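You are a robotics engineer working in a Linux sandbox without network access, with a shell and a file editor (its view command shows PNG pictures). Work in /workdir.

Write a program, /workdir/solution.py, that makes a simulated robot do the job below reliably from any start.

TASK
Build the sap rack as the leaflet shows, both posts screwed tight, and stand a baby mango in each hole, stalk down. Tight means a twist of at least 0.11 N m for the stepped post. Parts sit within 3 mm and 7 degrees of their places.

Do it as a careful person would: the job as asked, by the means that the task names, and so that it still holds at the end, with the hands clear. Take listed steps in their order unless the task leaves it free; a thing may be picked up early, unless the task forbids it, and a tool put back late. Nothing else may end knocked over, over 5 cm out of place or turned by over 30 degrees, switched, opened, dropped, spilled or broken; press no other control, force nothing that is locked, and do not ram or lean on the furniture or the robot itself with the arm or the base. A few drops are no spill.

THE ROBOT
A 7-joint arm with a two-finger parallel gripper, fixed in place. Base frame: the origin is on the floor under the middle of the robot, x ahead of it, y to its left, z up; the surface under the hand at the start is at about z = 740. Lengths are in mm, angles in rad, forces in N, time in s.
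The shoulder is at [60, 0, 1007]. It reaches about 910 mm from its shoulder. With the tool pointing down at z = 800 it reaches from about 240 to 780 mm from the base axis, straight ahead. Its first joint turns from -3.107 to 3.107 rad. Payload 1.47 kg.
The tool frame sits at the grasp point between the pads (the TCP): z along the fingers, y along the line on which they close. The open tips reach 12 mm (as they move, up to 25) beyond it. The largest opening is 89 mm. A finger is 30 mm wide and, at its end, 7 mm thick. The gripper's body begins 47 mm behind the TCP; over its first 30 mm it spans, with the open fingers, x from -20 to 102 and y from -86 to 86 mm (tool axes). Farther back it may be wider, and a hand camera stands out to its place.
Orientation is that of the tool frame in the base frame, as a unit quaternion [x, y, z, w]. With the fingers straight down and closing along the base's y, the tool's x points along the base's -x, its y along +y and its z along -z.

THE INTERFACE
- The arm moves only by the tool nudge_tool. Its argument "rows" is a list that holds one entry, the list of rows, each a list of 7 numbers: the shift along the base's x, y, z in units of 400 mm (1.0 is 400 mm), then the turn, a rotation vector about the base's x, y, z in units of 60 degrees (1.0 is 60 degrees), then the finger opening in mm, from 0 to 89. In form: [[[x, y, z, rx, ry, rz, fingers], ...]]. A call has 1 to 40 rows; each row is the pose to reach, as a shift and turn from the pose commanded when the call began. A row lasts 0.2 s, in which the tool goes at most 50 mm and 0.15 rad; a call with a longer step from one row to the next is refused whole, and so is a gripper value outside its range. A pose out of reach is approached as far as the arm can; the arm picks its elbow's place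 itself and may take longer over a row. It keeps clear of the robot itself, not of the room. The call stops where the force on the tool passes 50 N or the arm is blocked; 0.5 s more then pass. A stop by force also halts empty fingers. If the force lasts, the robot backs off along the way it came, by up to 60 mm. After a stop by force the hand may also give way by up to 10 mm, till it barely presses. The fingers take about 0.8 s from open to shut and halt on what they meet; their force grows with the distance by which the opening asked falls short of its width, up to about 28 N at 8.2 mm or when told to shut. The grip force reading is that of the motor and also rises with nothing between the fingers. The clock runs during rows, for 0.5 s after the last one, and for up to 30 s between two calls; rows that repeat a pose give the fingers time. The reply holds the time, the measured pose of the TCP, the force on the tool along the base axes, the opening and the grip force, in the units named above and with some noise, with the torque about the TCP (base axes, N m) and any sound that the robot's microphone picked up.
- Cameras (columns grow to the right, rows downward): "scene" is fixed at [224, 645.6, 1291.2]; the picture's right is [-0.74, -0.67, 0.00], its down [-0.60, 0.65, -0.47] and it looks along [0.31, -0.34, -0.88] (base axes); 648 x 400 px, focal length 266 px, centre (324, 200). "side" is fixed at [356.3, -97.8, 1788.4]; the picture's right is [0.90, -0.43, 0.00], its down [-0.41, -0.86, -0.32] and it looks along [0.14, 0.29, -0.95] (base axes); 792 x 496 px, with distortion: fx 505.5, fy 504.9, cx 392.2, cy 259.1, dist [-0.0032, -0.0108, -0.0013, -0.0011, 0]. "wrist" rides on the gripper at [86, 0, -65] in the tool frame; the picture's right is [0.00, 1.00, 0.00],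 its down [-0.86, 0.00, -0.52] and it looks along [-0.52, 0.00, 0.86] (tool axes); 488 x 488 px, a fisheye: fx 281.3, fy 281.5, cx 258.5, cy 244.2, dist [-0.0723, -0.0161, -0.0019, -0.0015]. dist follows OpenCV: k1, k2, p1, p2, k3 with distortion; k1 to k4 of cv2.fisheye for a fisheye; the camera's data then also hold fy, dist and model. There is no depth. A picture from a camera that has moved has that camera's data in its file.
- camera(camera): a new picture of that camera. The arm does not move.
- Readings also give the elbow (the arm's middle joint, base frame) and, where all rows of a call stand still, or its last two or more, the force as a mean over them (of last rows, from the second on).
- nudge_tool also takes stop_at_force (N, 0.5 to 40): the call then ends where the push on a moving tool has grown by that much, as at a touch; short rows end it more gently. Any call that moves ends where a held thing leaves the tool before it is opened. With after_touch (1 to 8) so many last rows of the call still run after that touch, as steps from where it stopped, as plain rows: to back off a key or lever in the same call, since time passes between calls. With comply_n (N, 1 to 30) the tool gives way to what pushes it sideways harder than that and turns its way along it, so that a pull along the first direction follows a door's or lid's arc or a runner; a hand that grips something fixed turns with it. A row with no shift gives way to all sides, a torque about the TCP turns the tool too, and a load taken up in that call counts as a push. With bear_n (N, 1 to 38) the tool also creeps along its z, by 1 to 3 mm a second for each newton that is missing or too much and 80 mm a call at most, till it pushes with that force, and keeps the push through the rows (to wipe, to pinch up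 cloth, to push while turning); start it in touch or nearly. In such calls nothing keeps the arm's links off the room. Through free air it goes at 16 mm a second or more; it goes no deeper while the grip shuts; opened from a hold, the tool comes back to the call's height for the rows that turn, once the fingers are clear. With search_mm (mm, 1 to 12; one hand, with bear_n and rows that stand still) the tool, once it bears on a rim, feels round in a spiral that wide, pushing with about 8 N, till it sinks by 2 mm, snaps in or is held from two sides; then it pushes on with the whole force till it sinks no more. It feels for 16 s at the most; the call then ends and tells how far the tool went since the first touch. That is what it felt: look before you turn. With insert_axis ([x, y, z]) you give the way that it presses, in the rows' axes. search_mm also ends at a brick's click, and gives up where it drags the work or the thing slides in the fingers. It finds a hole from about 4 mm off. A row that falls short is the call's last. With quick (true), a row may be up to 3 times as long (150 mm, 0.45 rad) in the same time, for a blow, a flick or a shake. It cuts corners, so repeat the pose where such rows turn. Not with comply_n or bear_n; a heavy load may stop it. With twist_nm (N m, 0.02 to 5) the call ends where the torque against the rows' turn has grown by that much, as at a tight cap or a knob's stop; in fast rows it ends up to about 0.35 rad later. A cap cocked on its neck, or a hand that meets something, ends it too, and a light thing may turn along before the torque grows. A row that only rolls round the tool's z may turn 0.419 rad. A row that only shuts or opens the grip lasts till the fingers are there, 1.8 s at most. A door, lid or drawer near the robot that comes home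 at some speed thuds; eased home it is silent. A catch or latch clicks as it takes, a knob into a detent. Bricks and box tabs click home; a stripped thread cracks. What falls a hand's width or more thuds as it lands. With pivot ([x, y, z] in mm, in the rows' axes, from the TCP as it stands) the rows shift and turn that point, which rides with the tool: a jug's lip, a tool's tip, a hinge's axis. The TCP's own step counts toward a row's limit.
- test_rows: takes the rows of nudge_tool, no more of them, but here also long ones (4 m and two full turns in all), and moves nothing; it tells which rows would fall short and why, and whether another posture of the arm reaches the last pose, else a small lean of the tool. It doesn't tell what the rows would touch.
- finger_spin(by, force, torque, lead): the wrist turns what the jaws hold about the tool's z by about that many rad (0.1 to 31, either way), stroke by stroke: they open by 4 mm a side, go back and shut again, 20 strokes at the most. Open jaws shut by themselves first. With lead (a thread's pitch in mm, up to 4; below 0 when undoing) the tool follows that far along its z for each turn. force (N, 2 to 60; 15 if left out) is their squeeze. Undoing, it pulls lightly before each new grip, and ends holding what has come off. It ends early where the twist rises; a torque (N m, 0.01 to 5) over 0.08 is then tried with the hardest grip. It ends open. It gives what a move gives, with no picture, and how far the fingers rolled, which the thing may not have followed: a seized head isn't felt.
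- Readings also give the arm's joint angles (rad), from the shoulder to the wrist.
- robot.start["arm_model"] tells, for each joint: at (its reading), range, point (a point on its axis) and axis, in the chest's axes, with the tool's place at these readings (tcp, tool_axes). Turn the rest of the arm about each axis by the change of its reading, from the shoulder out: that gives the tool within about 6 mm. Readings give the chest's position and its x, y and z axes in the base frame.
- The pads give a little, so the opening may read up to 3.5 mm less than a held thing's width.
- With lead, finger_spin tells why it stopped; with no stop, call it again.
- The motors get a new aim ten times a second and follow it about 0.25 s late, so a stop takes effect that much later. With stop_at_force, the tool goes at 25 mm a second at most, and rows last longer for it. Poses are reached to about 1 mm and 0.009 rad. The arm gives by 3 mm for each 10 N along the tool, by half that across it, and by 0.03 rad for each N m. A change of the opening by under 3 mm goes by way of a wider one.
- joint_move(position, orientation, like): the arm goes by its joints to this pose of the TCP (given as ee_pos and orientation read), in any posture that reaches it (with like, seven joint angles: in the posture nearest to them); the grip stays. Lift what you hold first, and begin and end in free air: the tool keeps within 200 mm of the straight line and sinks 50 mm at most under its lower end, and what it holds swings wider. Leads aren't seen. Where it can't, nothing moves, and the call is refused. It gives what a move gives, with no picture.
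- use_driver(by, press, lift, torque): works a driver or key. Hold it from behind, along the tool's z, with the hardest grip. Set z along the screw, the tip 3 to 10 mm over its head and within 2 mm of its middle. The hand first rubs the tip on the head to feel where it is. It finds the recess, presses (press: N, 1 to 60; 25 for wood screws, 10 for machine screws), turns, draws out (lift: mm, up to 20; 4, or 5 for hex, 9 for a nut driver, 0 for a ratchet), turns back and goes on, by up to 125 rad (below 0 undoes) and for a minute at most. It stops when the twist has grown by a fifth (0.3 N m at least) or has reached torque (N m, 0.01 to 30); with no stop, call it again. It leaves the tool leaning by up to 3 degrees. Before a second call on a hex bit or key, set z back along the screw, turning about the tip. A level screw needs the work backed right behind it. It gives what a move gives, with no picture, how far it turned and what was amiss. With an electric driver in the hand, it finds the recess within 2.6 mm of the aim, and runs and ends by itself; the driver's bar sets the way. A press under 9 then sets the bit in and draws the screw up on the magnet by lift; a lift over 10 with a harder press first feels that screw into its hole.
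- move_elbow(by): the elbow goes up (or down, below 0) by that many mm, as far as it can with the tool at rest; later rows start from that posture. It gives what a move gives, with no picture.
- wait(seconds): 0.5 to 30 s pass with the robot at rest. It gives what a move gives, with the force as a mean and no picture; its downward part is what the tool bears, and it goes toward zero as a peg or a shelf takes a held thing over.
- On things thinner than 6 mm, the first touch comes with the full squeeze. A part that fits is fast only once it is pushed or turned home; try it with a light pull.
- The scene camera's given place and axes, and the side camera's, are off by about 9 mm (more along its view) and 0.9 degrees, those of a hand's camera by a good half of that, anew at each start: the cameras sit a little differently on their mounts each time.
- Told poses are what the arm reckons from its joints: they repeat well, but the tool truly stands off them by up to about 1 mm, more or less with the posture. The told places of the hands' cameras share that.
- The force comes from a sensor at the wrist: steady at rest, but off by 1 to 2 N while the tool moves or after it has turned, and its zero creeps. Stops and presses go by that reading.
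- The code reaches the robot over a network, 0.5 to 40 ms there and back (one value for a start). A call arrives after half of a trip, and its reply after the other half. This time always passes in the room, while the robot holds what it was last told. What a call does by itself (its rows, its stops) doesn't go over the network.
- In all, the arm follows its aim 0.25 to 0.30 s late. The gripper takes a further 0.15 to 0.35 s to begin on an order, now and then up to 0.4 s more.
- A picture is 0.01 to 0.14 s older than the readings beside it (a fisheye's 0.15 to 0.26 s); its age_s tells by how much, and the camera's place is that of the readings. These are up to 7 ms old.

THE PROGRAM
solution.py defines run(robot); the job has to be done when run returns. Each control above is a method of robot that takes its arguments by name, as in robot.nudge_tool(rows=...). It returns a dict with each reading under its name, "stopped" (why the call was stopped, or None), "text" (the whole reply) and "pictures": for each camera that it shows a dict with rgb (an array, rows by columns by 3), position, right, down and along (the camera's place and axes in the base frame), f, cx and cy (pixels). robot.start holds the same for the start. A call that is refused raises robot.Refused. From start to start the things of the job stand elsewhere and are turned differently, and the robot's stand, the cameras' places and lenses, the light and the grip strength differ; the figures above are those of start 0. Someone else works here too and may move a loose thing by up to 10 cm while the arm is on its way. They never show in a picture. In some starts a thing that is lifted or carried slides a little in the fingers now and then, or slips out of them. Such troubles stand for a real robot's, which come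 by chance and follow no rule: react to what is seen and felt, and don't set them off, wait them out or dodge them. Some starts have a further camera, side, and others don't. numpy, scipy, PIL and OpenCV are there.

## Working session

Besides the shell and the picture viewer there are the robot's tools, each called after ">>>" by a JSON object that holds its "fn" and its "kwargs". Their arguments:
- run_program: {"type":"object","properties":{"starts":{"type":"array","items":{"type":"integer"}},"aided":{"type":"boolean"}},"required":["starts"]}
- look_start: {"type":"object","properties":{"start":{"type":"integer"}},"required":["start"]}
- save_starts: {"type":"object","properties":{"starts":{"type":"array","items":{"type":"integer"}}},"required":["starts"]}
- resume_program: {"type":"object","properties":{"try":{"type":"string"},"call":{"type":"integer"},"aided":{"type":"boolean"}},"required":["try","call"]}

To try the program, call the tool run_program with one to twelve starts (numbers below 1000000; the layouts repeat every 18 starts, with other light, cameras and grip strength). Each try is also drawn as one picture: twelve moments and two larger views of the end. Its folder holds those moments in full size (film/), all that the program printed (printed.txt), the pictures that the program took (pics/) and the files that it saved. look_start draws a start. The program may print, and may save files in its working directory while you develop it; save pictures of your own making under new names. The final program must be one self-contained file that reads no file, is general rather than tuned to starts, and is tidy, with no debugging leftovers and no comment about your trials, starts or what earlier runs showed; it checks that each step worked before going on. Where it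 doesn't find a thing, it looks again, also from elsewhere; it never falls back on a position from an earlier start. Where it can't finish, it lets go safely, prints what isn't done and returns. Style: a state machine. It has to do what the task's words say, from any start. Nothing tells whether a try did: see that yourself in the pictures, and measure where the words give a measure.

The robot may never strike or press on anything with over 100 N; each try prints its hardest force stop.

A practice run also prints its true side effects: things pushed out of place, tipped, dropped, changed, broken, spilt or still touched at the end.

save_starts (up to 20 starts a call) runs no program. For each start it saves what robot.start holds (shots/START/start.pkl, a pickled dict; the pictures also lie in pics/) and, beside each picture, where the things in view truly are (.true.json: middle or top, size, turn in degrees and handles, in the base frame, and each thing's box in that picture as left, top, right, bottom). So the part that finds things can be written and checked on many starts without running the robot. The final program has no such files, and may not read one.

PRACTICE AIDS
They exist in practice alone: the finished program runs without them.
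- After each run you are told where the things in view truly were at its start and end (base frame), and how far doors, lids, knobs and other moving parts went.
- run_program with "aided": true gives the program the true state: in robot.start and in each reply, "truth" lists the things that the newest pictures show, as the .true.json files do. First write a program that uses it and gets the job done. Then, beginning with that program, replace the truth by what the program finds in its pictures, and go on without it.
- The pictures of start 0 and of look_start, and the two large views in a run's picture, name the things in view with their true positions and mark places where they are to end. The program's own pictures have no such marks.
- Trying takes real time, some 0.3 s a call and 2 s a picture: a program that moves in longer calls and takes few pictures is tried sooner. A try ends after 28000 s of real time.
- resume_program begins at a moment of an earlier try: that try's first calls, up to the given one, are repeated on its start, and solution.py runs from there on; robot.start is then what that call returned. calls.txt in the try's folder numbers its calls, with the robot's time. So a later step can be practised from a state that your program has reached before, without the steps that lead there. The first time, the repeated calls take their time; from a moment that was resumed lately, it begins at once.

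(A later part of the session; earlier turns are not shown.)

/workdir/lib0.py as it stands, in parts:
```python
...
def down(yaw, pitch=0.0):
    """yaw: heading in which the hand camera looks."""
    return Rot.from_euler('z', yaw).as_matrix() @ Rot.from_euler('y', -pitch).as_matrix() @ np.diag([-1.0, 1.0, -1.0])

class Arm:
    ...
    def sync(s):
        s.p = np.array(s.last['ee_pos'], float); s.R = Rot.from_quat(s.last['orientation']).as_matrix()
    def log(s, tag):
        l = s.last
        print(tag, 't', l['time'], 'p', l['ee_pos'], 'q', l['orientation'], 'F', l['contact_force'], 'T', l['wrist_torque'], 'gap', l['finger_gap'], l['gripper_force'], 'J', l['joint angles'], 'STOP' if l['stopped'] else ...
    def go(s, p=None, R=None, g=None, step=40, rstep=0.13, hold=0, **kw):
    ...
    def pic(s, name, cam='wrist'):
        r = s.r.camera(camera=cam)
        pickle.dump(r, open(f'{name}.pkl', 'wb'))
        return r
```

View /workdir/v/a.png

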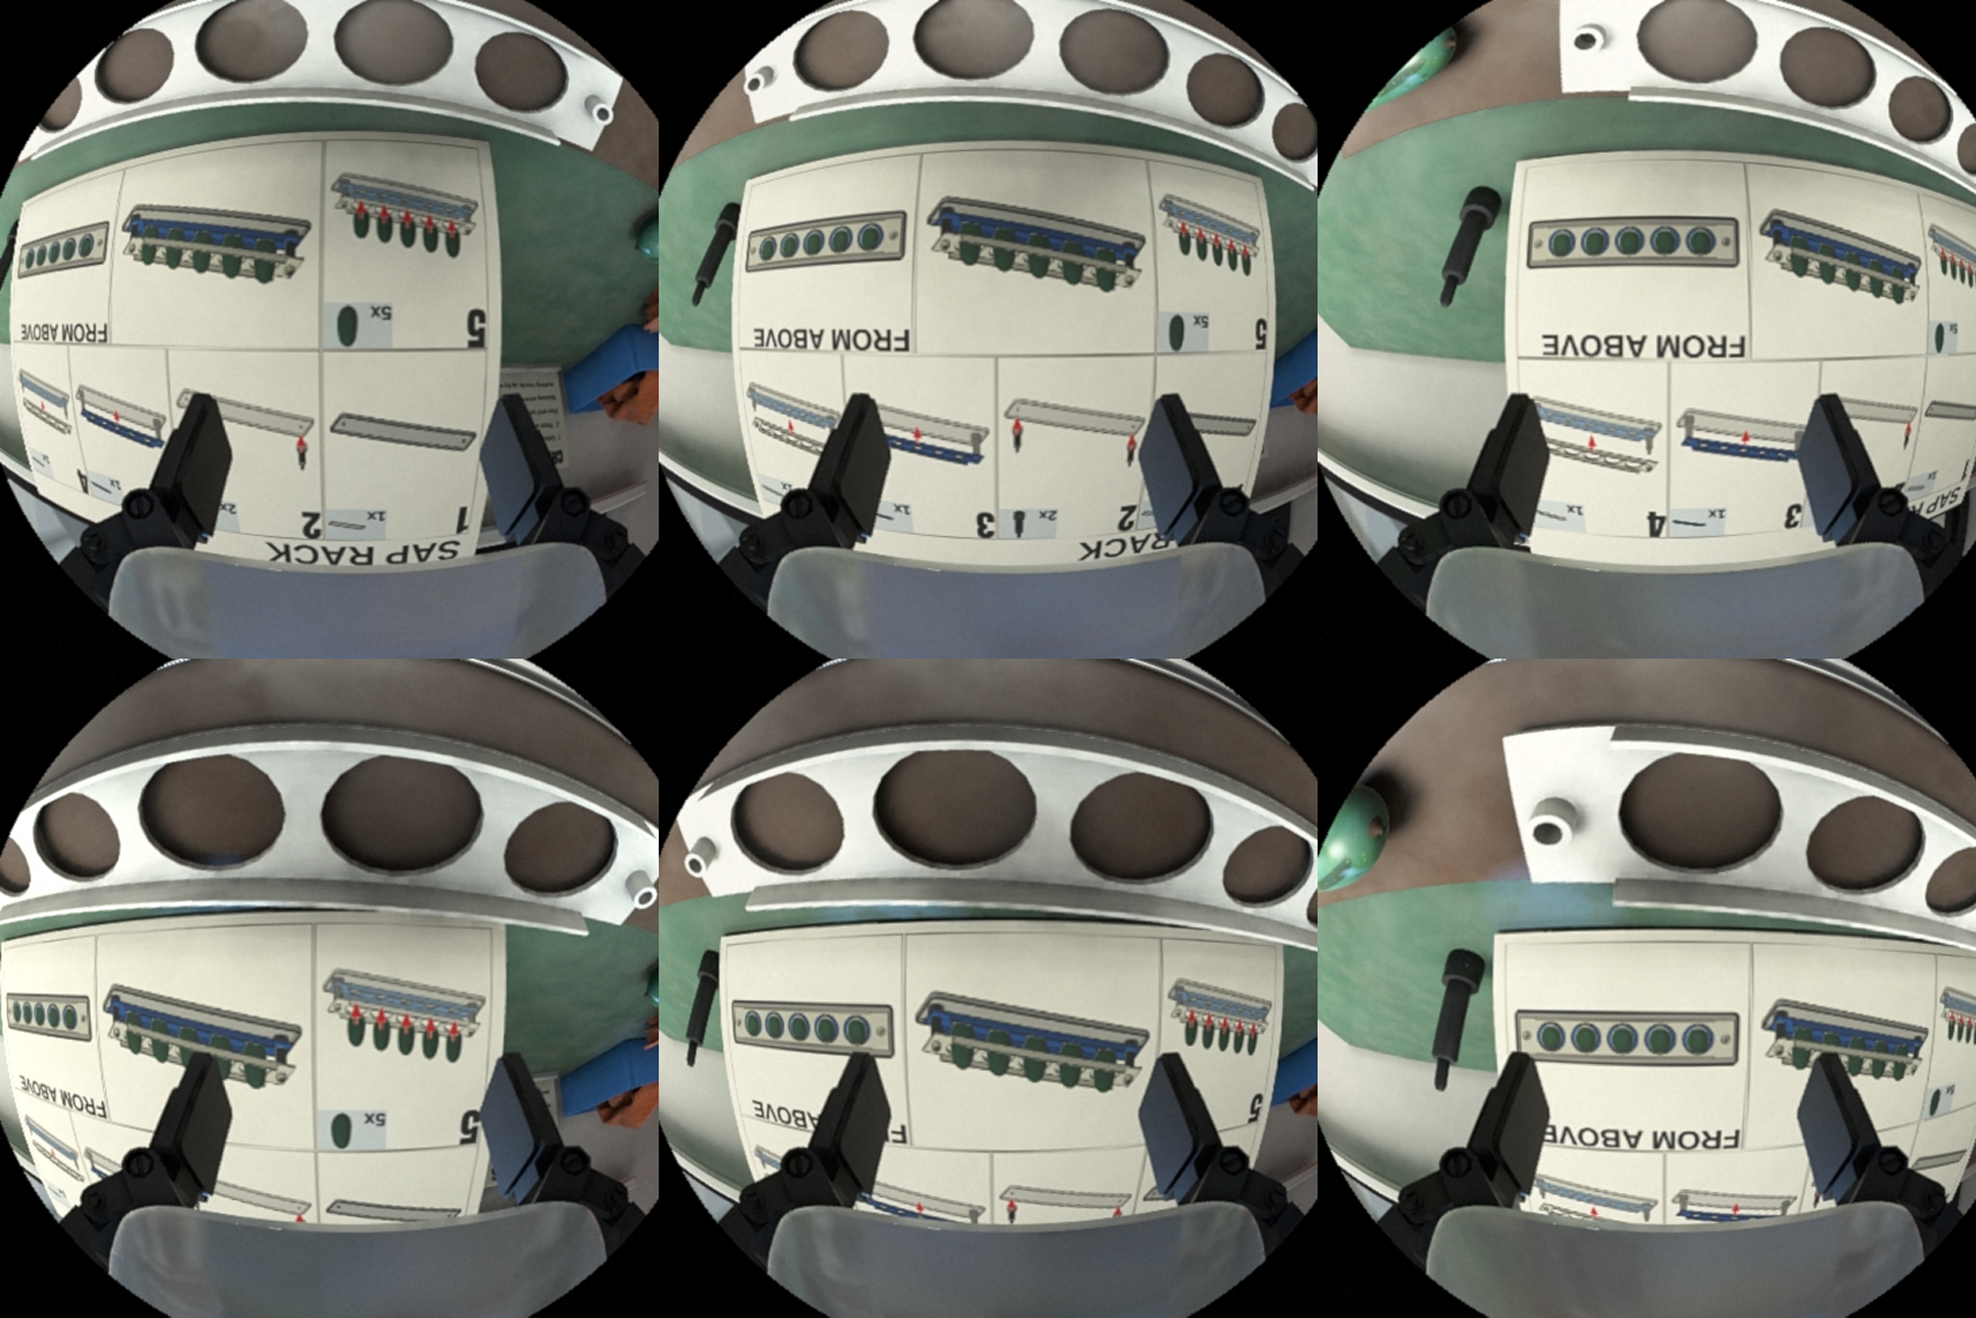

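```bash
cd /workdir; cat > tools.py <<'E'
import pickle,cv2,numpy as np
def L(p,cam='wrist'): return pickle.load(open(p,'rb'))['pictures'][cam]
def bgr(c): return np.ascontiguousarray(c['rgb'][:,:,::-1])
def grid(ims,n,s=1.0,out='v/a.png'):
    h=max(i.shape[0] for i in ims); w=max(i.shape[1] for i in ims)
    ims=[cv2.copyMakeBorder(i if i.ndim==3 else cv2.cvtColor(i,cv2.COLOR_GRAY2BGR),0,h-i.shape[0],0,w-i.shape[1],cv2.BORDER_CONSTANT) for i in ims]
    while len(ims)%n: ims.append(np.zeros_like(ims[0]))
    g=np.vstack([np.hstack(ims[i:i+n]) for i in range(0,len(ims),n)])
    if s!=1: g=cv2.resize(g,None,fx=s,fy=s,interpolation=cv2.INTER_CUBIC if s>1 else cv2.INTER_AREA)
    cv2.imwrite(out,g)
def proj(c,P):
    P=np.asarray(P,float)-c['position']
    x,y,z=P@c['right'],P@c['down'],P@c['along']
    fy=c.get('fy',c['f'])
    if c.get('model')=='fisheye':
        r=np.hypot(x,y)+1e-9; t=np.arctan2(r,z); k=c['dist']; t2=t*t
        s=t*(1+t2*(k[0]+t2*(k[1]+t2*(k[2]+t2*k[3]))))/r
        return np.stack([c['cx']+c['f']*x*s,c['cy']+fy*y*s],-1)
    return np.stack([c['cx']+c['f']*x/z,c['cy']+fy*y/z],-1)
def ortho(c,o,u,v,w,h,s):
    a,b=np.meshgrid((np.arange(int(w*s))+.5)/s-w/2,(np.arange(int(h*s))+.5)/s-h/2)
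    P=np.asarray(o,float)+a[...,None]*np.asarray(u,float)+b[...,None]*np.asarray(v,float)
    m=proj(c,P).astype(np.float32)
    return cv2.remap(bgr(c),m[...,0],m[...,1],cv2.INTER_CUBIC)
E
python3 -c "
from tools import *
d='runs/003_start5/'
grid([bgr(L(d+n+'.pkl'))[::-1,::-1] for n in ['top0','top1','top2','post0','rest0','rest1','guide1','mango']],4,1.0)
a=bgr(L(d+'leaf2.pkl'))[::-1,::-1]; b=bgr(L(d+'leaf3.pkl'))[::-1,::-1]; c=bgr(L(d+'leaf5.pkl'))[::-1,::-1]; e=bgr(L(d+'leaf4.pkl'))[::-1,::-1]
grid([a[80:220,100:260],b[80:220,60:220],b[80:220,200:360],c[160:300,130:290],e[160:300,180:340],c[160:300,0:160]],3,4,'v/b.png')
"
```

```text
(no output)
```

View /workdir/v/a.png

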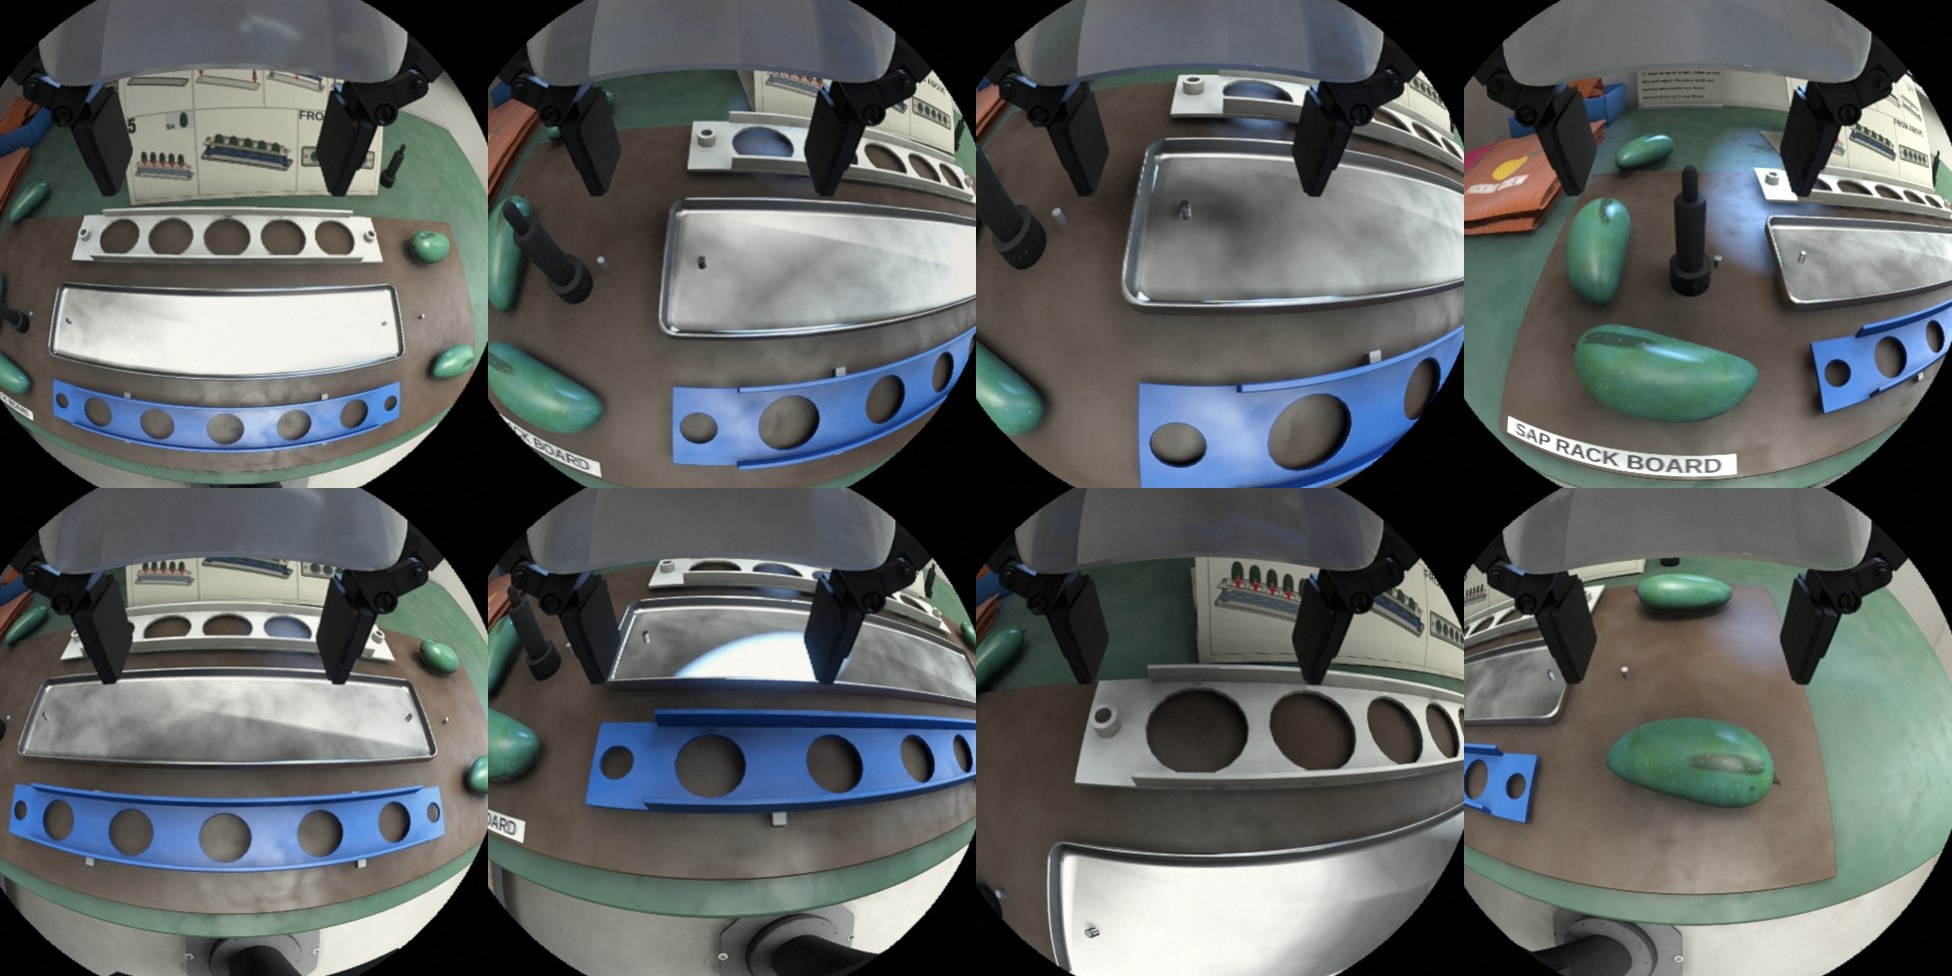

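View /workdir/v/b.png

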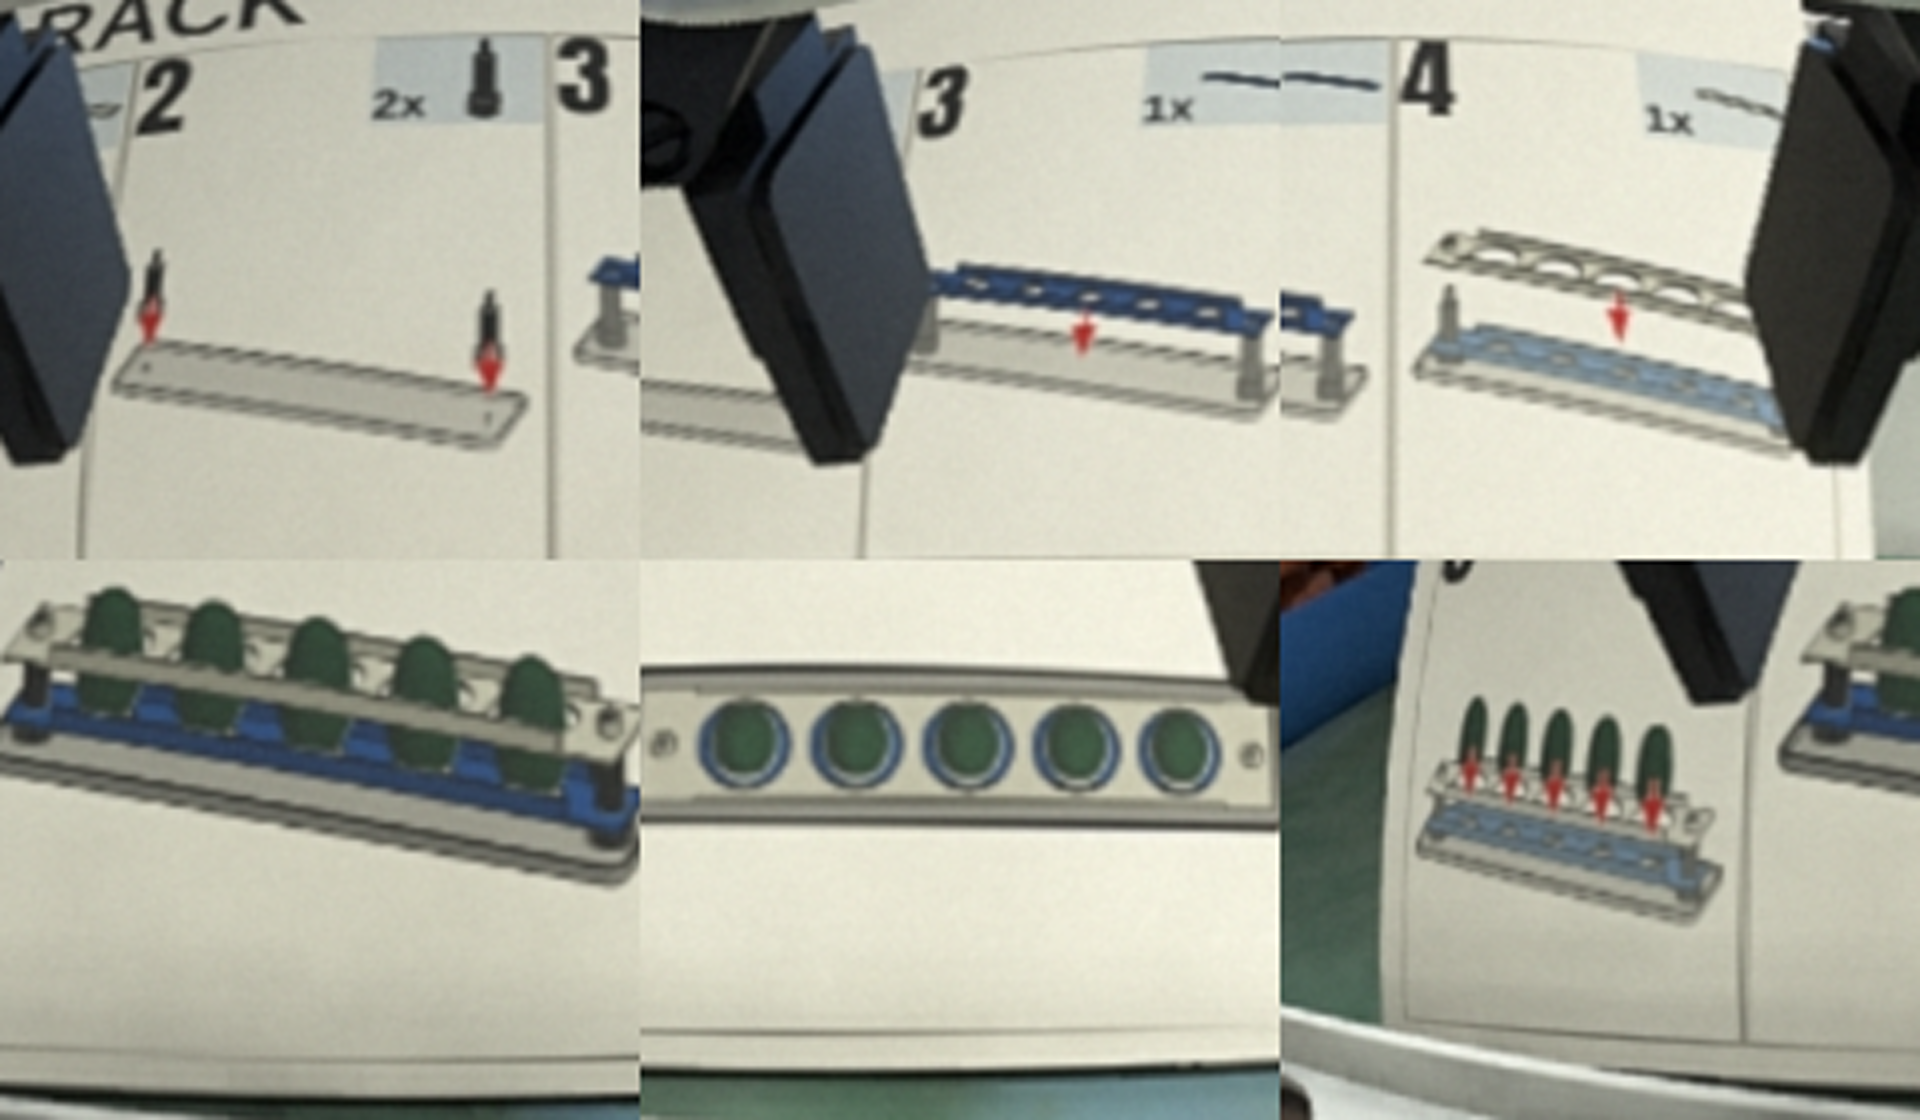

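```bash
cd /workdir; python3 -c "
from tools import *
d='runs/003_start5/'
def O(n,o,u,v,w,h,s):
    im=ortho(L(d+n+'.pkl'),o,u,v,w,h,s)
    for x in range(-w//2//10*10,w//2+1,10):
        X=int((x+w/2)*s); cv2.line(im,(X,0),(X,12 if x%50==0 else 6),(0,255,255),1); 
        if x%20==0: cv2.putText(im,str(x),(X-10,24),0,0.4,(0,255,255),1)
    for y in range(-h//2//10*10,h//2+1,10):
        Y=int((y+h/2)*s); cv2.line(im,(0,Y),(8,Y),(0,255,255),1); cv2.putText(im,str(y),(10,Y+4),0,0.4,(0,255,255),1)
    return im
grid([O('rest1',[345,240,759],[0,-1,0],[-1,0,0],180,110,5),O('guide1',[590,240,759],[0,-1,0],[-1,0,0],180,110,5),O('top2',[460,290,750],[0,-1,0],[-1,0,0],180,130,5),O('post0',[442,398,799],[0,-1,0],[0,0,-1],100,130,5)],2)
"
```

```text
(no output)
```

View /workdir/v/a.png

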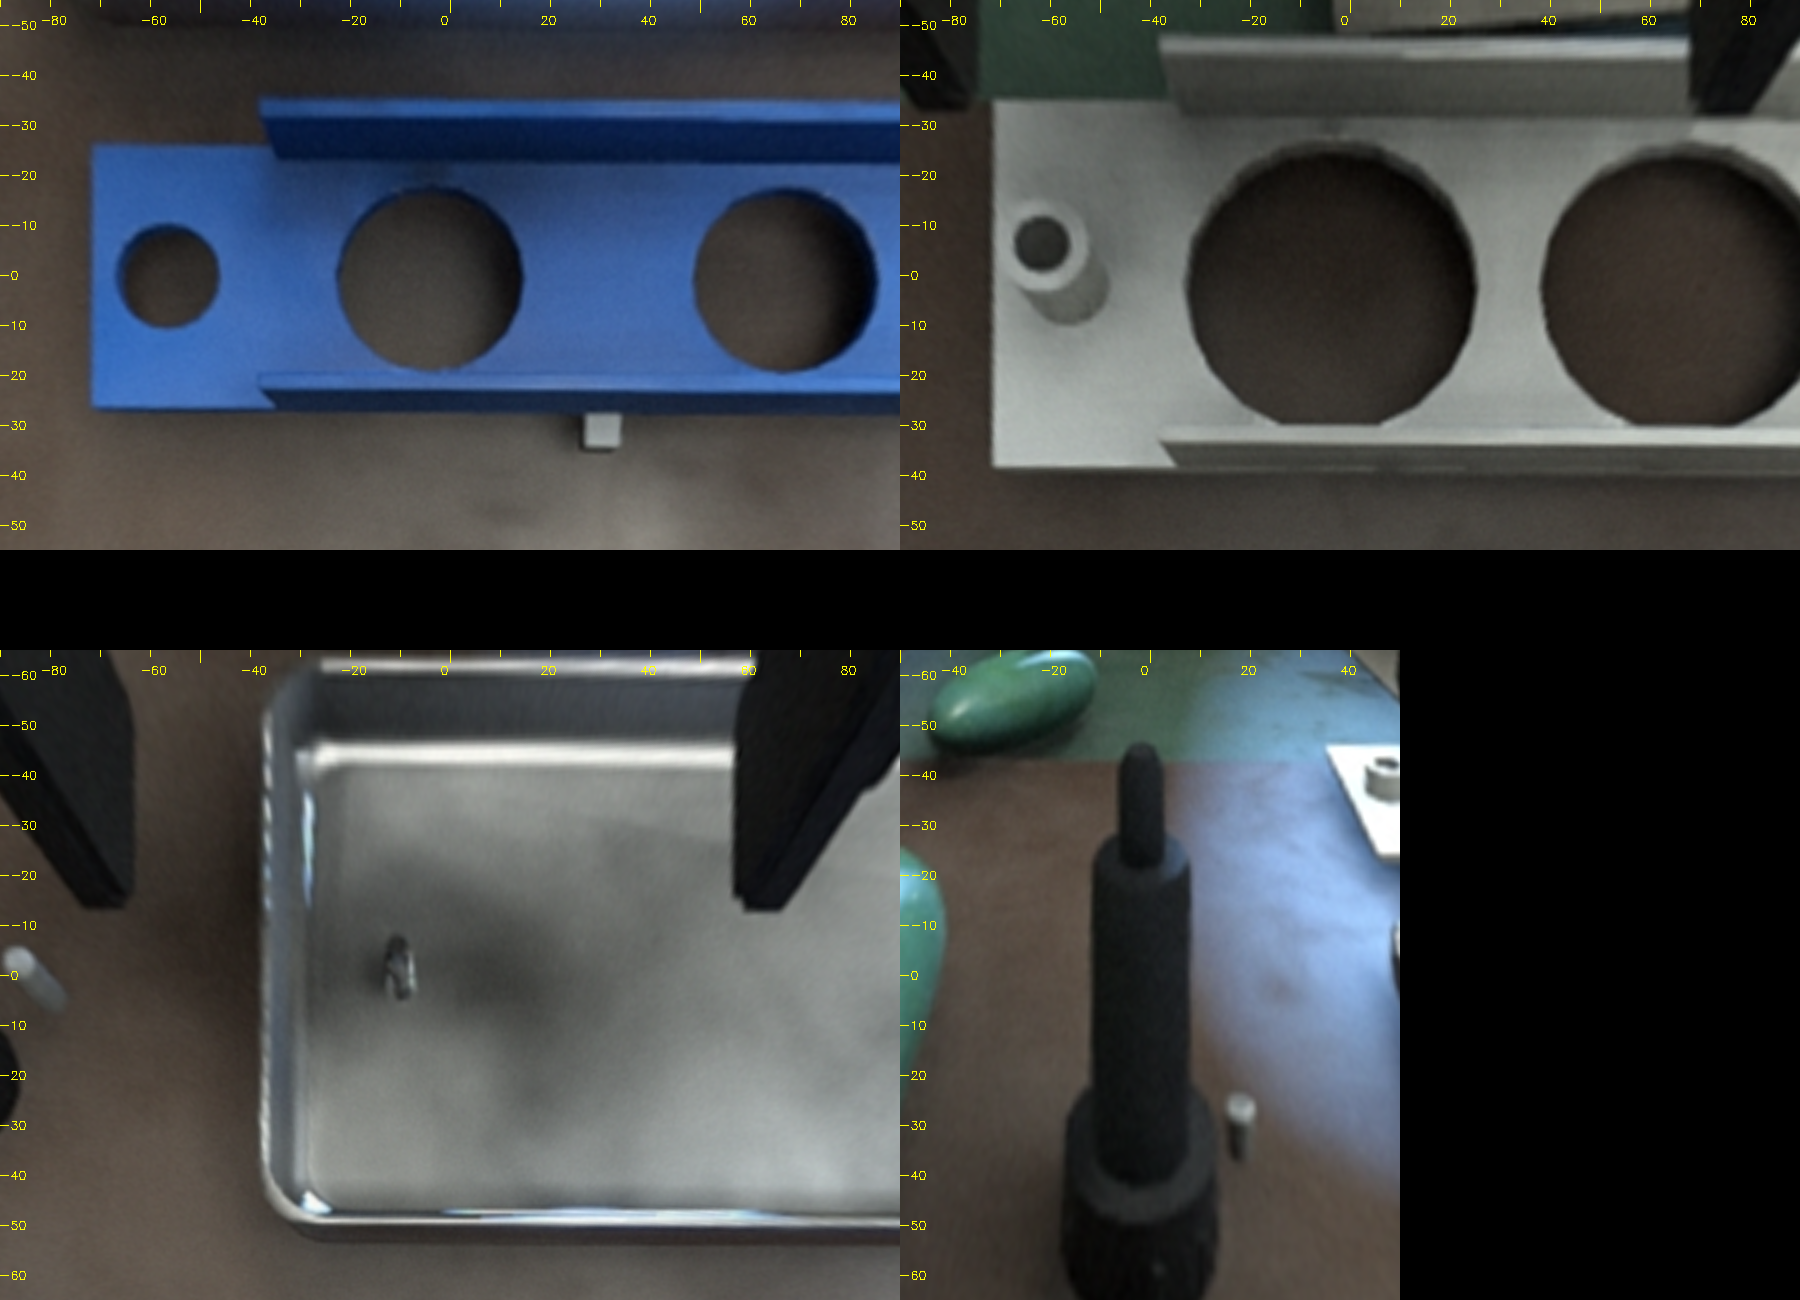

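```bash
cd /workdir; ls runs/003_start5/film; python3 -c "
from tools import *
import glob
f=sorted(glob.glob('runs/003_start5/film/*'))
print([cv2.imread(x).shape for x in f])
grid([cv2.resize(bgr(L(f'shots/{i}/start.pkl','side')),(640,400)) for i in (2,6,10,12,13,16)],3,1,'v/b.png')
im=cv2.imread('runs/003_start5/film.png'); print(im.shape)
"
```

```text
00_0s.png
01_6s.png
02_6s.png
03_12s.png
04_12s.png
05_19s.png
06_19s.png
07_24s.png
08_24s.png
09_32s.png
10_32s.png
11_34s.png
[(400, 640, 3), (400, 640, 3), (400, 640, 3), (400, 640, 3), (400, 640, 3), (400, 640, 3), (400, 640, 3), (400, 640, 3), (400, 640, 3), (400, 640, 3), (400, 640, 3), (400, 640, 3)]
(1000, 1280, 3)
```

View /workdir/runs/003_start5/film.png

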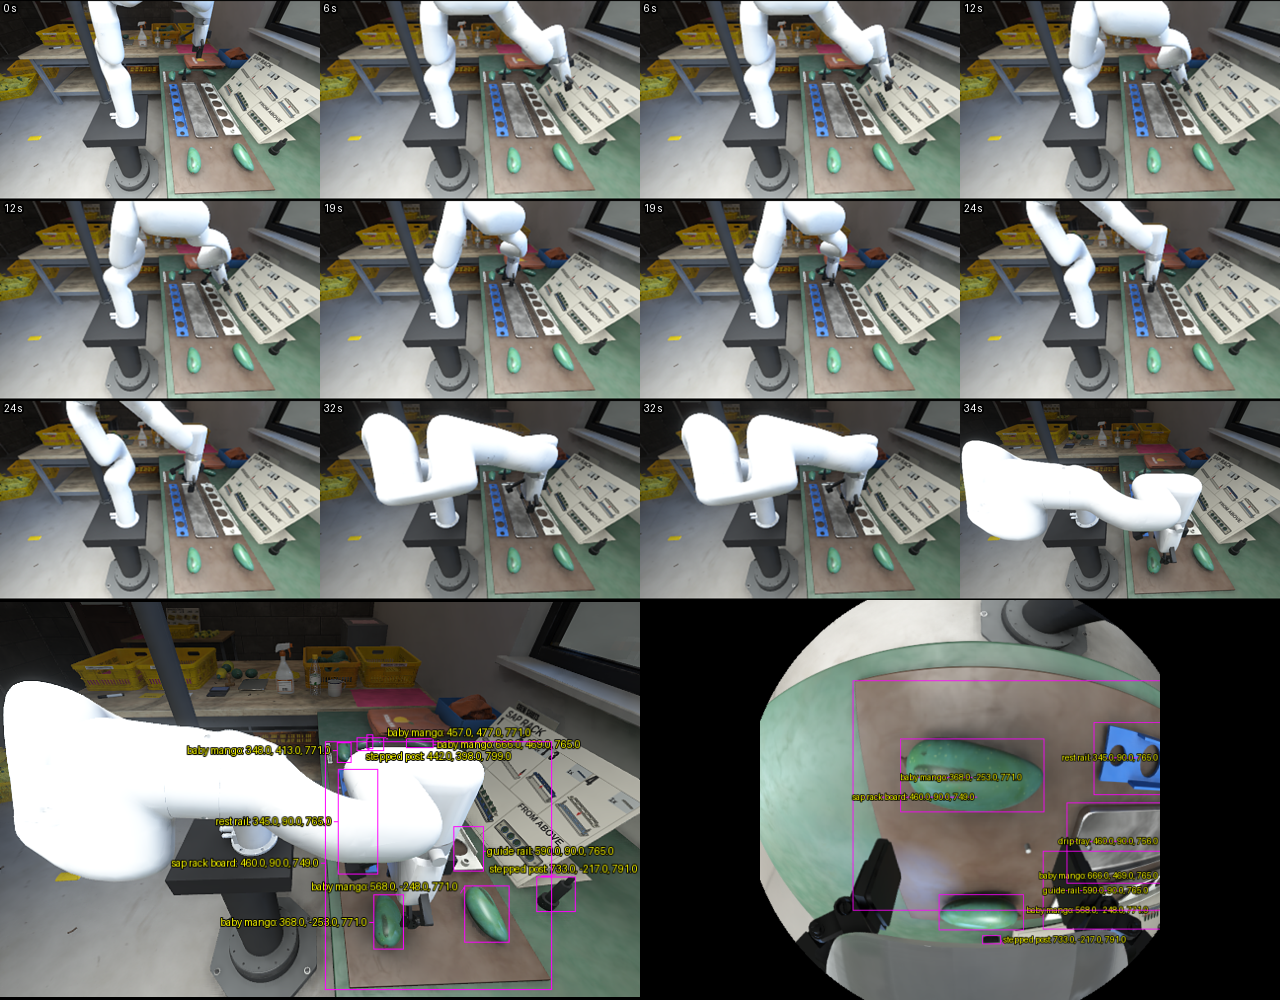

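View /workdir/v/b.png

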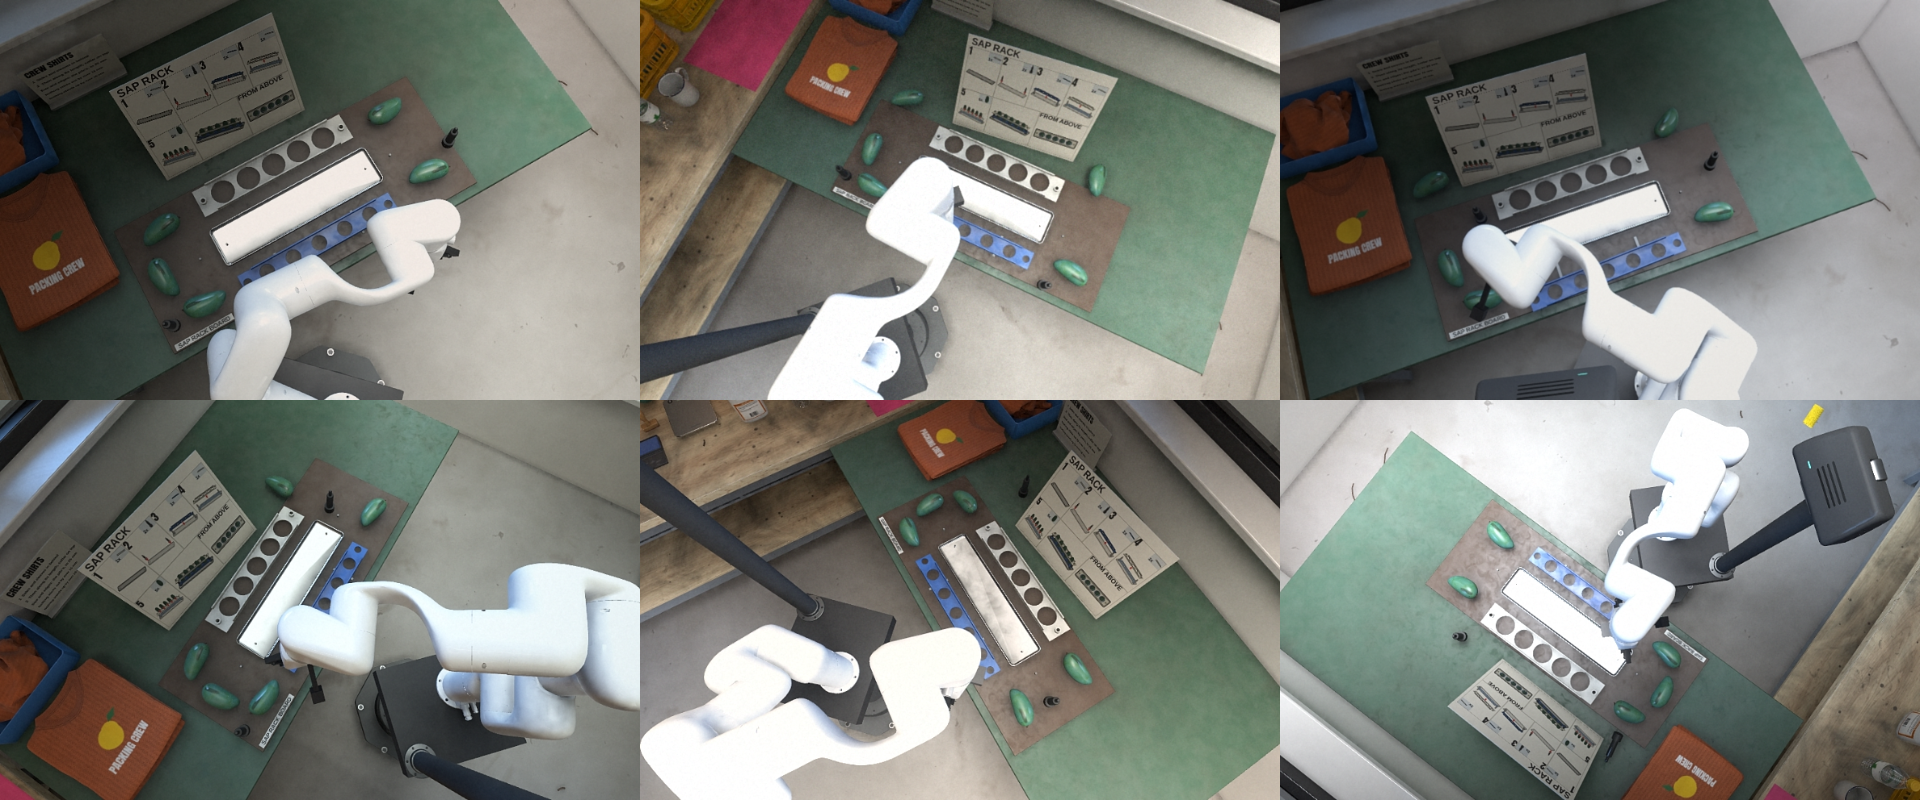

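```bash
cd /workdir; cat > /tmp/k.py <<'E'
import pickle,numpy as np
from scipy.spatial.transform import Rotation as Rot
np.set_printoptions(precision=3,suppress=True,linewidth=150)
for i in (0,2,7):
    m=pickle.load(open(f'shots/{i}/start.pkl','rb'))['arm_model']
    P=np.array(m['point']);A=np.array(m['axis']);q=np.array(m['at']);tcp=np.array(m['tcp']);T=np.array(m['tool_axes']).T
    for j in range(6,-1,-1):
        R=Rot.from_rotvec(-q[j]*A[j]/np.linalg.norm(A[j])).as_matrix()
        P[j+1:]=(P[j+1:]-P[j])@R.T+P[j]; A[j+1:]=A[j+1:]@R.T; tcp=R@(tcp-P[j])+P[j]; T=R@T
    print(np.hstack([P,A])); print(tcp); print(T); print(m['range'])
E
python3 /tmp/k.py
```

```text
[[ 60.      0.      0.      0.      0.      1.   ]
 [ 60.      0.      0.      0.      1.      0.   ]
 [ 60.068  -0.003 293.024   0.     -0.      1.   ]
 [112.538  -0.014 292.967  -0.      1.      0.   ]
 [ 35.044  -0.025 635.471   0.     -0.      1.   ]
 [ 35.044  -0.025 635.471  -0.      1.      0.   ]
 [-40.943  -0.047 732.47    0.     -0.      1.   ]]
[-40.953  -0.078 882.27 ]
[[-1.  0.  0.]
 [-0. -1. -0.]
 [ 0. -0.  1.]]
[[-3.05433, 3.05433], [-2.02458, 2.05949], [-3.05433, 3.05433], [-0.05236, 3.15905], [-3.05433, 3.05433], [-1.65806, 3.10669], [-3.05433, 3.05433]]
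[[ 60.      0.      0.      0.      0.      1.   ]
 [ 60.      0.      0.      0.      1.      0.   ]
 [ 59.97    0.008 293.062  -0.     -0.      1.   ]
 [112.445   0.016 293.014   0.      1.      0.   ]
 [ 34.896   0.047 635.561  -0.      0.      1.   ]
 [ 34.896   0.047 635.561   0.      1.     -0.   ]
 [-41.075   0.022 732.537  -0.      0.      1.   ]]
[-41.063  -0.017 882.337]
[[-1. -0. -0.]
 [ 0. -1.  0.]
 [-0.  0.  1.]]
[[-3.05433, 3.05433], [-2.02458, 2.05949], [-3.05433, 3.05433], [-0.05236, 3.15905], [-3.05433, 3.05433], [-1.65806, 3.10669], [-3.05433, 3.05433]]
[[ 60.      0.      0.      0.      0.      1.   ]
 [ 60.      0.      0.      0.      1.      0.   ]
 [ 60.026  -0.02  292.975   0.      0.      1.   ]
 [112.54   -0.024 292.947   0.      1.      0.   ]
 [ 35.034  -0.021 635.406   0.     -0.      1.   ]
 [ 35.034  -0.021 635.406   0.      1.      0.   ]
 [-40.971   0.016 732.397   0.     -0.      1.   ]]
[-40.968   0.019 882.197]
[[-1. -0.  0.]
 [ 0. -1. -0.]
 [ 0. -0.  1.]]
[[-3.05433, 3.05433], [-2.02458, 2.05949], [-3.05433, 3.05433], [-0.05236, 3.15905], [-3.05433, 3.05433], [-1.65806, 3.10669], [-3.05433, 3.05433]]
```

```bash
cd /workdir; cat >> lib0.py <<'E'

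PTS = np.array([[60,0,0],[60,0,0],[60,0,293],[112.5,0,293],[35,0,635.5],[35,0,635.5],[-41,0,732.5]], float) + [0,0,1007]
AXS = np.array([[0,0,1],[0,1,0],[0,0,1],[0,1,0],[0,0,1],[0,1,0],[0,0,1]], float)
TCP0 = np.array([-41,0,882.3+1007]); T0 = np.diag([-1.,-1,1])
LO = np.array([-3.05,-2.02,-3.05,-0.05,-3.05,-1.65,-3.05]); HI = np.array([3.05,2.05,3.05,3.15,3.05,3.1,3.05])
def fk(q):
    R = np.eye(3); t = np.zeros(3); P=[]; A=[]
    for j in range(7):
        p = R@PTS[j]+t; a = R@AXS[j]; P.append(p); A.append(a)
        Q = Rot.from_rotvec(a*q[j]).as_matrix(); R = Q@R; t = Q@(t-p)+p
    return R@TCP0+t, R@T0, np.array(P), np.array(A)
def ik(p, R, q0=None):
    best=None
    az = np.arctan2(p[1], p[0]-60)
    for q7 in ([-2,0,2] if q0 is None else [0]):
        q = np.array([az,0.3,0,1.7,0,1.1,q7]) if q0 is None else np.array(q0,float)
        for it in range(100):
            x,T,P,A = fk(q)
            e = np.r_[(p-x)/300, Rot.from_matrix(R@T.T).as_rotvec()]
            J = np.vstack([np.cross(A,x-P).T/300, A.T])
            Jp = J.T@np.linalg.inv(J@J.T+1e-4*np.eye(6))
            n = np.zeros(7); n[2] = -q[2]*0.3
            dq = Jp@e + (np.eye(7)-Jp@J)@n*(it<80)
            q = np.clip(q+dq*min(1,0.3/np.abs(dq).max()+1e-9), LO, HI)
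        c = np.linalg.norm(e)*1000+np.abs(q[[2,4,6]]).sum()*0.1
        if best is None or c<best[0]: best=(c,q,np.linalg.norm(e))
    return best[1], best[2]
def jm(s, p, R, q=None):
    p=np.array(p,float)
    if q is None: q,e = ik(p,R)
    s.last = s.r.joint_move(position=[float(x) for x in p], orientation=[float(x) for x in Rot.from_matrix(R).as_quat()], like=[float(x) for x in q])
    s.p, s.R = p, R; print('want', np.round(q,3)); s.log('jm')
Arm.jm = jm
def call(s, name, **kw):
    s.last = getattr(s.r, name)(**kw); s.sync(); print(name, kw, '\n', s.last['text'].replace('\n',' | '))
    return s.last
Arm.call = call
def show(r, name):
    for t in r.get('truth', []):
        if name in t['name']: print('   ', t['name'], t['centre'], t['yaw'], t['tilt'], t['foot_top_z'])
E
cat > exp2.py <<'E'
def run(robot):
    a = Arm(robot)
    R = down(np.pi)
    a.jm([442, 398, 930], R)
    a.go([442, 398, 880], hold=2, g=60); a.pic('p0')
    a.go([442, 398, 818], hold=2); a.pic('p1')
    a.go(g=0, hold=4); show(a.pic('p2'), 'post')
    a.go([442, 398, 880], hold=2); show(a.pic('p3'), 'post')
    a.go([460, 298, 880], hold=2); show(a.pic('p4'), 'post')
    a.go([460, 298, 840], hold=2); show(a.pic('p5'), 'post')
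    a.go([460, 298, 815], step=2, stop_at_force=3); print(a.last['text']); show(a.pic('p6'), 'post')
    a.call('wait', seconds=0.5)
    a.go(hold=3, bear_n=5); print(a.last['text']); a.sync(); show(a.pic('p7'), 'post')
    for k in range(3):
        a.call('finger_spin', by=25.0, force=20, torque=0.2, lead=1.0)
        r = a.pic(f'p8{k}'); show(r, 'post'); show(r, 'tray')
        if 'twist' in a.last['text']: break
    a.go(g=60, hold=2)
    a.go([460, 298, 900], hold=2); show(a.pic('p9'), 'post')
E
cat lib0.py exp2.py > solution.py
```

```text
(no output)
```

>>> {"fn": "run_program", "kwargs": {"starts": [5], "aided": true}}

```text
start 5: the program ran to its end; ended at 105 s after 25 calls; force stops 0; side effects: none; picture: runs/004_start5/film.png
truly, at the start (base frame, mm): rest rail middle [345.0, 90.0, 765.0], turned -90.0 degrees; guide rail middle [590.0, 90.0, 765.0], turned -90.0 degrees; baby mango middle [666.0, 469.0, 765.0], turned -34.0 degrees; baby mango middle [457.0, 477.0, 771.0], turned 5.0 degrees; baby mango middle [348.0, 413.0, 771.0], turned 82.0 degrees; baby mango middle [568.0, -248.0, 771.0], turned 95.0 degrees; baby mango middle [368.0, -253.0, 771.0], turned -102.0 degrees; stepped post middle [442.0, 398.0, 799.0], turned 67.0 degrees; stepped post middle [733.0, -217.0, 791.0], turned -16.0 degrees; drip tray middle [460.0, 90.0, 756.0], turned -90.0 degrees; sap rack board middle [460.0, 90.0, 749.0], turned -90.0 degrees; sap rack leaflet middle [771.0, 40.0, 873.0], turned -85.0 degrees
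truly, at the end (base frame, mm): rest rail middle [345.0, 90.0, 765.0], turned -90.0 degrees; guide rail middle [590.0, 90.0, 765.0], turned -90.0 degrees; baby mango middle [666.0, 469.0, 765.0], turned -34.0 degrees; baby mango middle [458.0, 477.0, 771.0], turned 5.0 degrees; baby mango middle [348.0, 413.0, 771.0], turned 82.0 degrees; baby mango middle [568.0, -248.0, 771.0], turned 95.0 degrees; baby mango middle [368.0, -253.0, 771.0], turned -102.0 degrees; stepped post middle [460.0, 298.0, 803.0], turned 70.0 degrees; stepped post middle [733.0, -217.0, 791.0], turned -16.0 degrees; drip tray middle [460.0, 90.0, 756.0], turned -90.0 degrees; sap rack board middle [460.0, 90.0, 749.0], turned -90.0 degrees; sap rack leaflet middle [771.0, 40.0, 873.0], turned -85.0 degrees
_force: [-2.8, -1.8, 6.0]
mean force: [-2.24, -1.47, 4.94]
wrist_torque: [-0.04, 0.04, 0.01]
finger_gap: 20.8
gripper_force: 27.7
joint angles: [0.656, 0.293, -0.017, 2.107, 0.009, 0.742, 0.632]
elbow: [167.0, 82.0, 1272.0]
joints allow a turn about the tool's z of: [3.142, -4.363]
chest position: [-0.2, 0.0, 1007.2]
chest axes: [[1.0, 0.0, 0.0002], [0.0, 1.0, 0.0001], [-0.0002, -0.0001, 1.0]]
    stepped post [461.0, 298.0, 806.0] 67.0 0 [755.0, 857.0]
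    stepped post [733.0, -217.0, 791.0] -16.0 0 [740.0, 842.0]
finger_spin {'by': 25.0, 'force': 20, 'torque': 0.2, 'lead': 1.0} 
 time: 81.2 | ee_pos: [460.5, 298.0, 823.3] | orientation: [-0.171, 0.985, 0.004, -0.004] | contact_force: [-0.2, -0.2, 0.3] | mean force: [-0.55, -0.22, 0.42] | wrist_torque: [-0.06, -0.07, 0.12] | finger_gap: 31.6 | gripper_force: 0.1 | joint angles: [1.501, 0.476, -0.918, 2.08, 0.531, 0.834, 3.061] | elbow: [113.0, 160.0, 1253.0] | chest position: [-0.1, 0.1, 1007.2] | chest axes: [[1.0, 0.0, 0.0], [0.0, 1.0, 0.0], [0.0, 0.0, 1.0]] | fingers rolled: 18.5 | strokes: 7
    stepped post [460.0, 298.0, 803.0] 87.0 0 [752.0, 854.0]
    stepped post [733.0, -217.0, 791.0] -16.0 0 [740.0, 842.0]
    drip tray [460.0, 90.0, 756.0] -90.0 0 [748.0, 764.0]
finger_spin {'by': 25.0, 'force': 20, 'torque': 0.2, 'lead': 1.0} 
 time: 102.1 | ee_pos: [461.0, 297.8, 823.0] | orientation: [1.0, -0.021, -0.003, -0.002] | contact_force: [-0.3, -0.2, 0.3] | mean force: [-0.33, -0.15, 0.24] | wrist_torque: [0.04, -0.04, 0.0] | finger_gap: 31.6 | gripper_force: 0.2 | joint angles: [0.99, 0.321, -0.368, 2.101, 0.178, 0.75, 0.55] | elbow: [152.2, 106.0, 1270.0] | chest position: [-0.1, 0.1, 1007.2] | chest axes: [[1.0, 0.0, 0.0], [0.0, 1.0, 0.0], [0.0, 0.0, 1.0]] | fingers rolled: 0.175 | strokes: 2 | stopped: the twist at the wrist rose to the torque asked for
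    stepped post [460.0, 298.0, 803.0] 70.0 0 [752.0, 854.0]
    stepped post [733.0, -217.0, 791.0] -16.0 0 [740.0, 842.0]
    drip tray [460.0, 90.0, 756.0] -90.0 0 [748.0, 764.0]
go t 103.9 p [461.0, 297.8, 823.0] q [1.0, -0.021, -0.003, -0.002] F [-0.2, -0.2, 0.3] T [0.04, -0.03, 0.0] gap 59.5 0.0 J [0.99, 0.321, -0.368, 2.101, 0.178, 0.75, 0.55]  
go t 105.3 p [459.3, 297.8, 900.3] q [1.0, -0.021, -0.003, -0.002] F [0.2, -0.3, 0.2] T [0.06, 0.03, 0.01] gap 59.5 0.0 J [1.004, 0.18, -0.384, 2.033, 0.093, 0.946, 0.613]  
    stepped post [460.0, 298.0, 803.0] 70.0 0 [752.0, 854.0]
    stepped post [733.0, -217.0, 791.0] -16.0 0 [740.0, 842.0]
```

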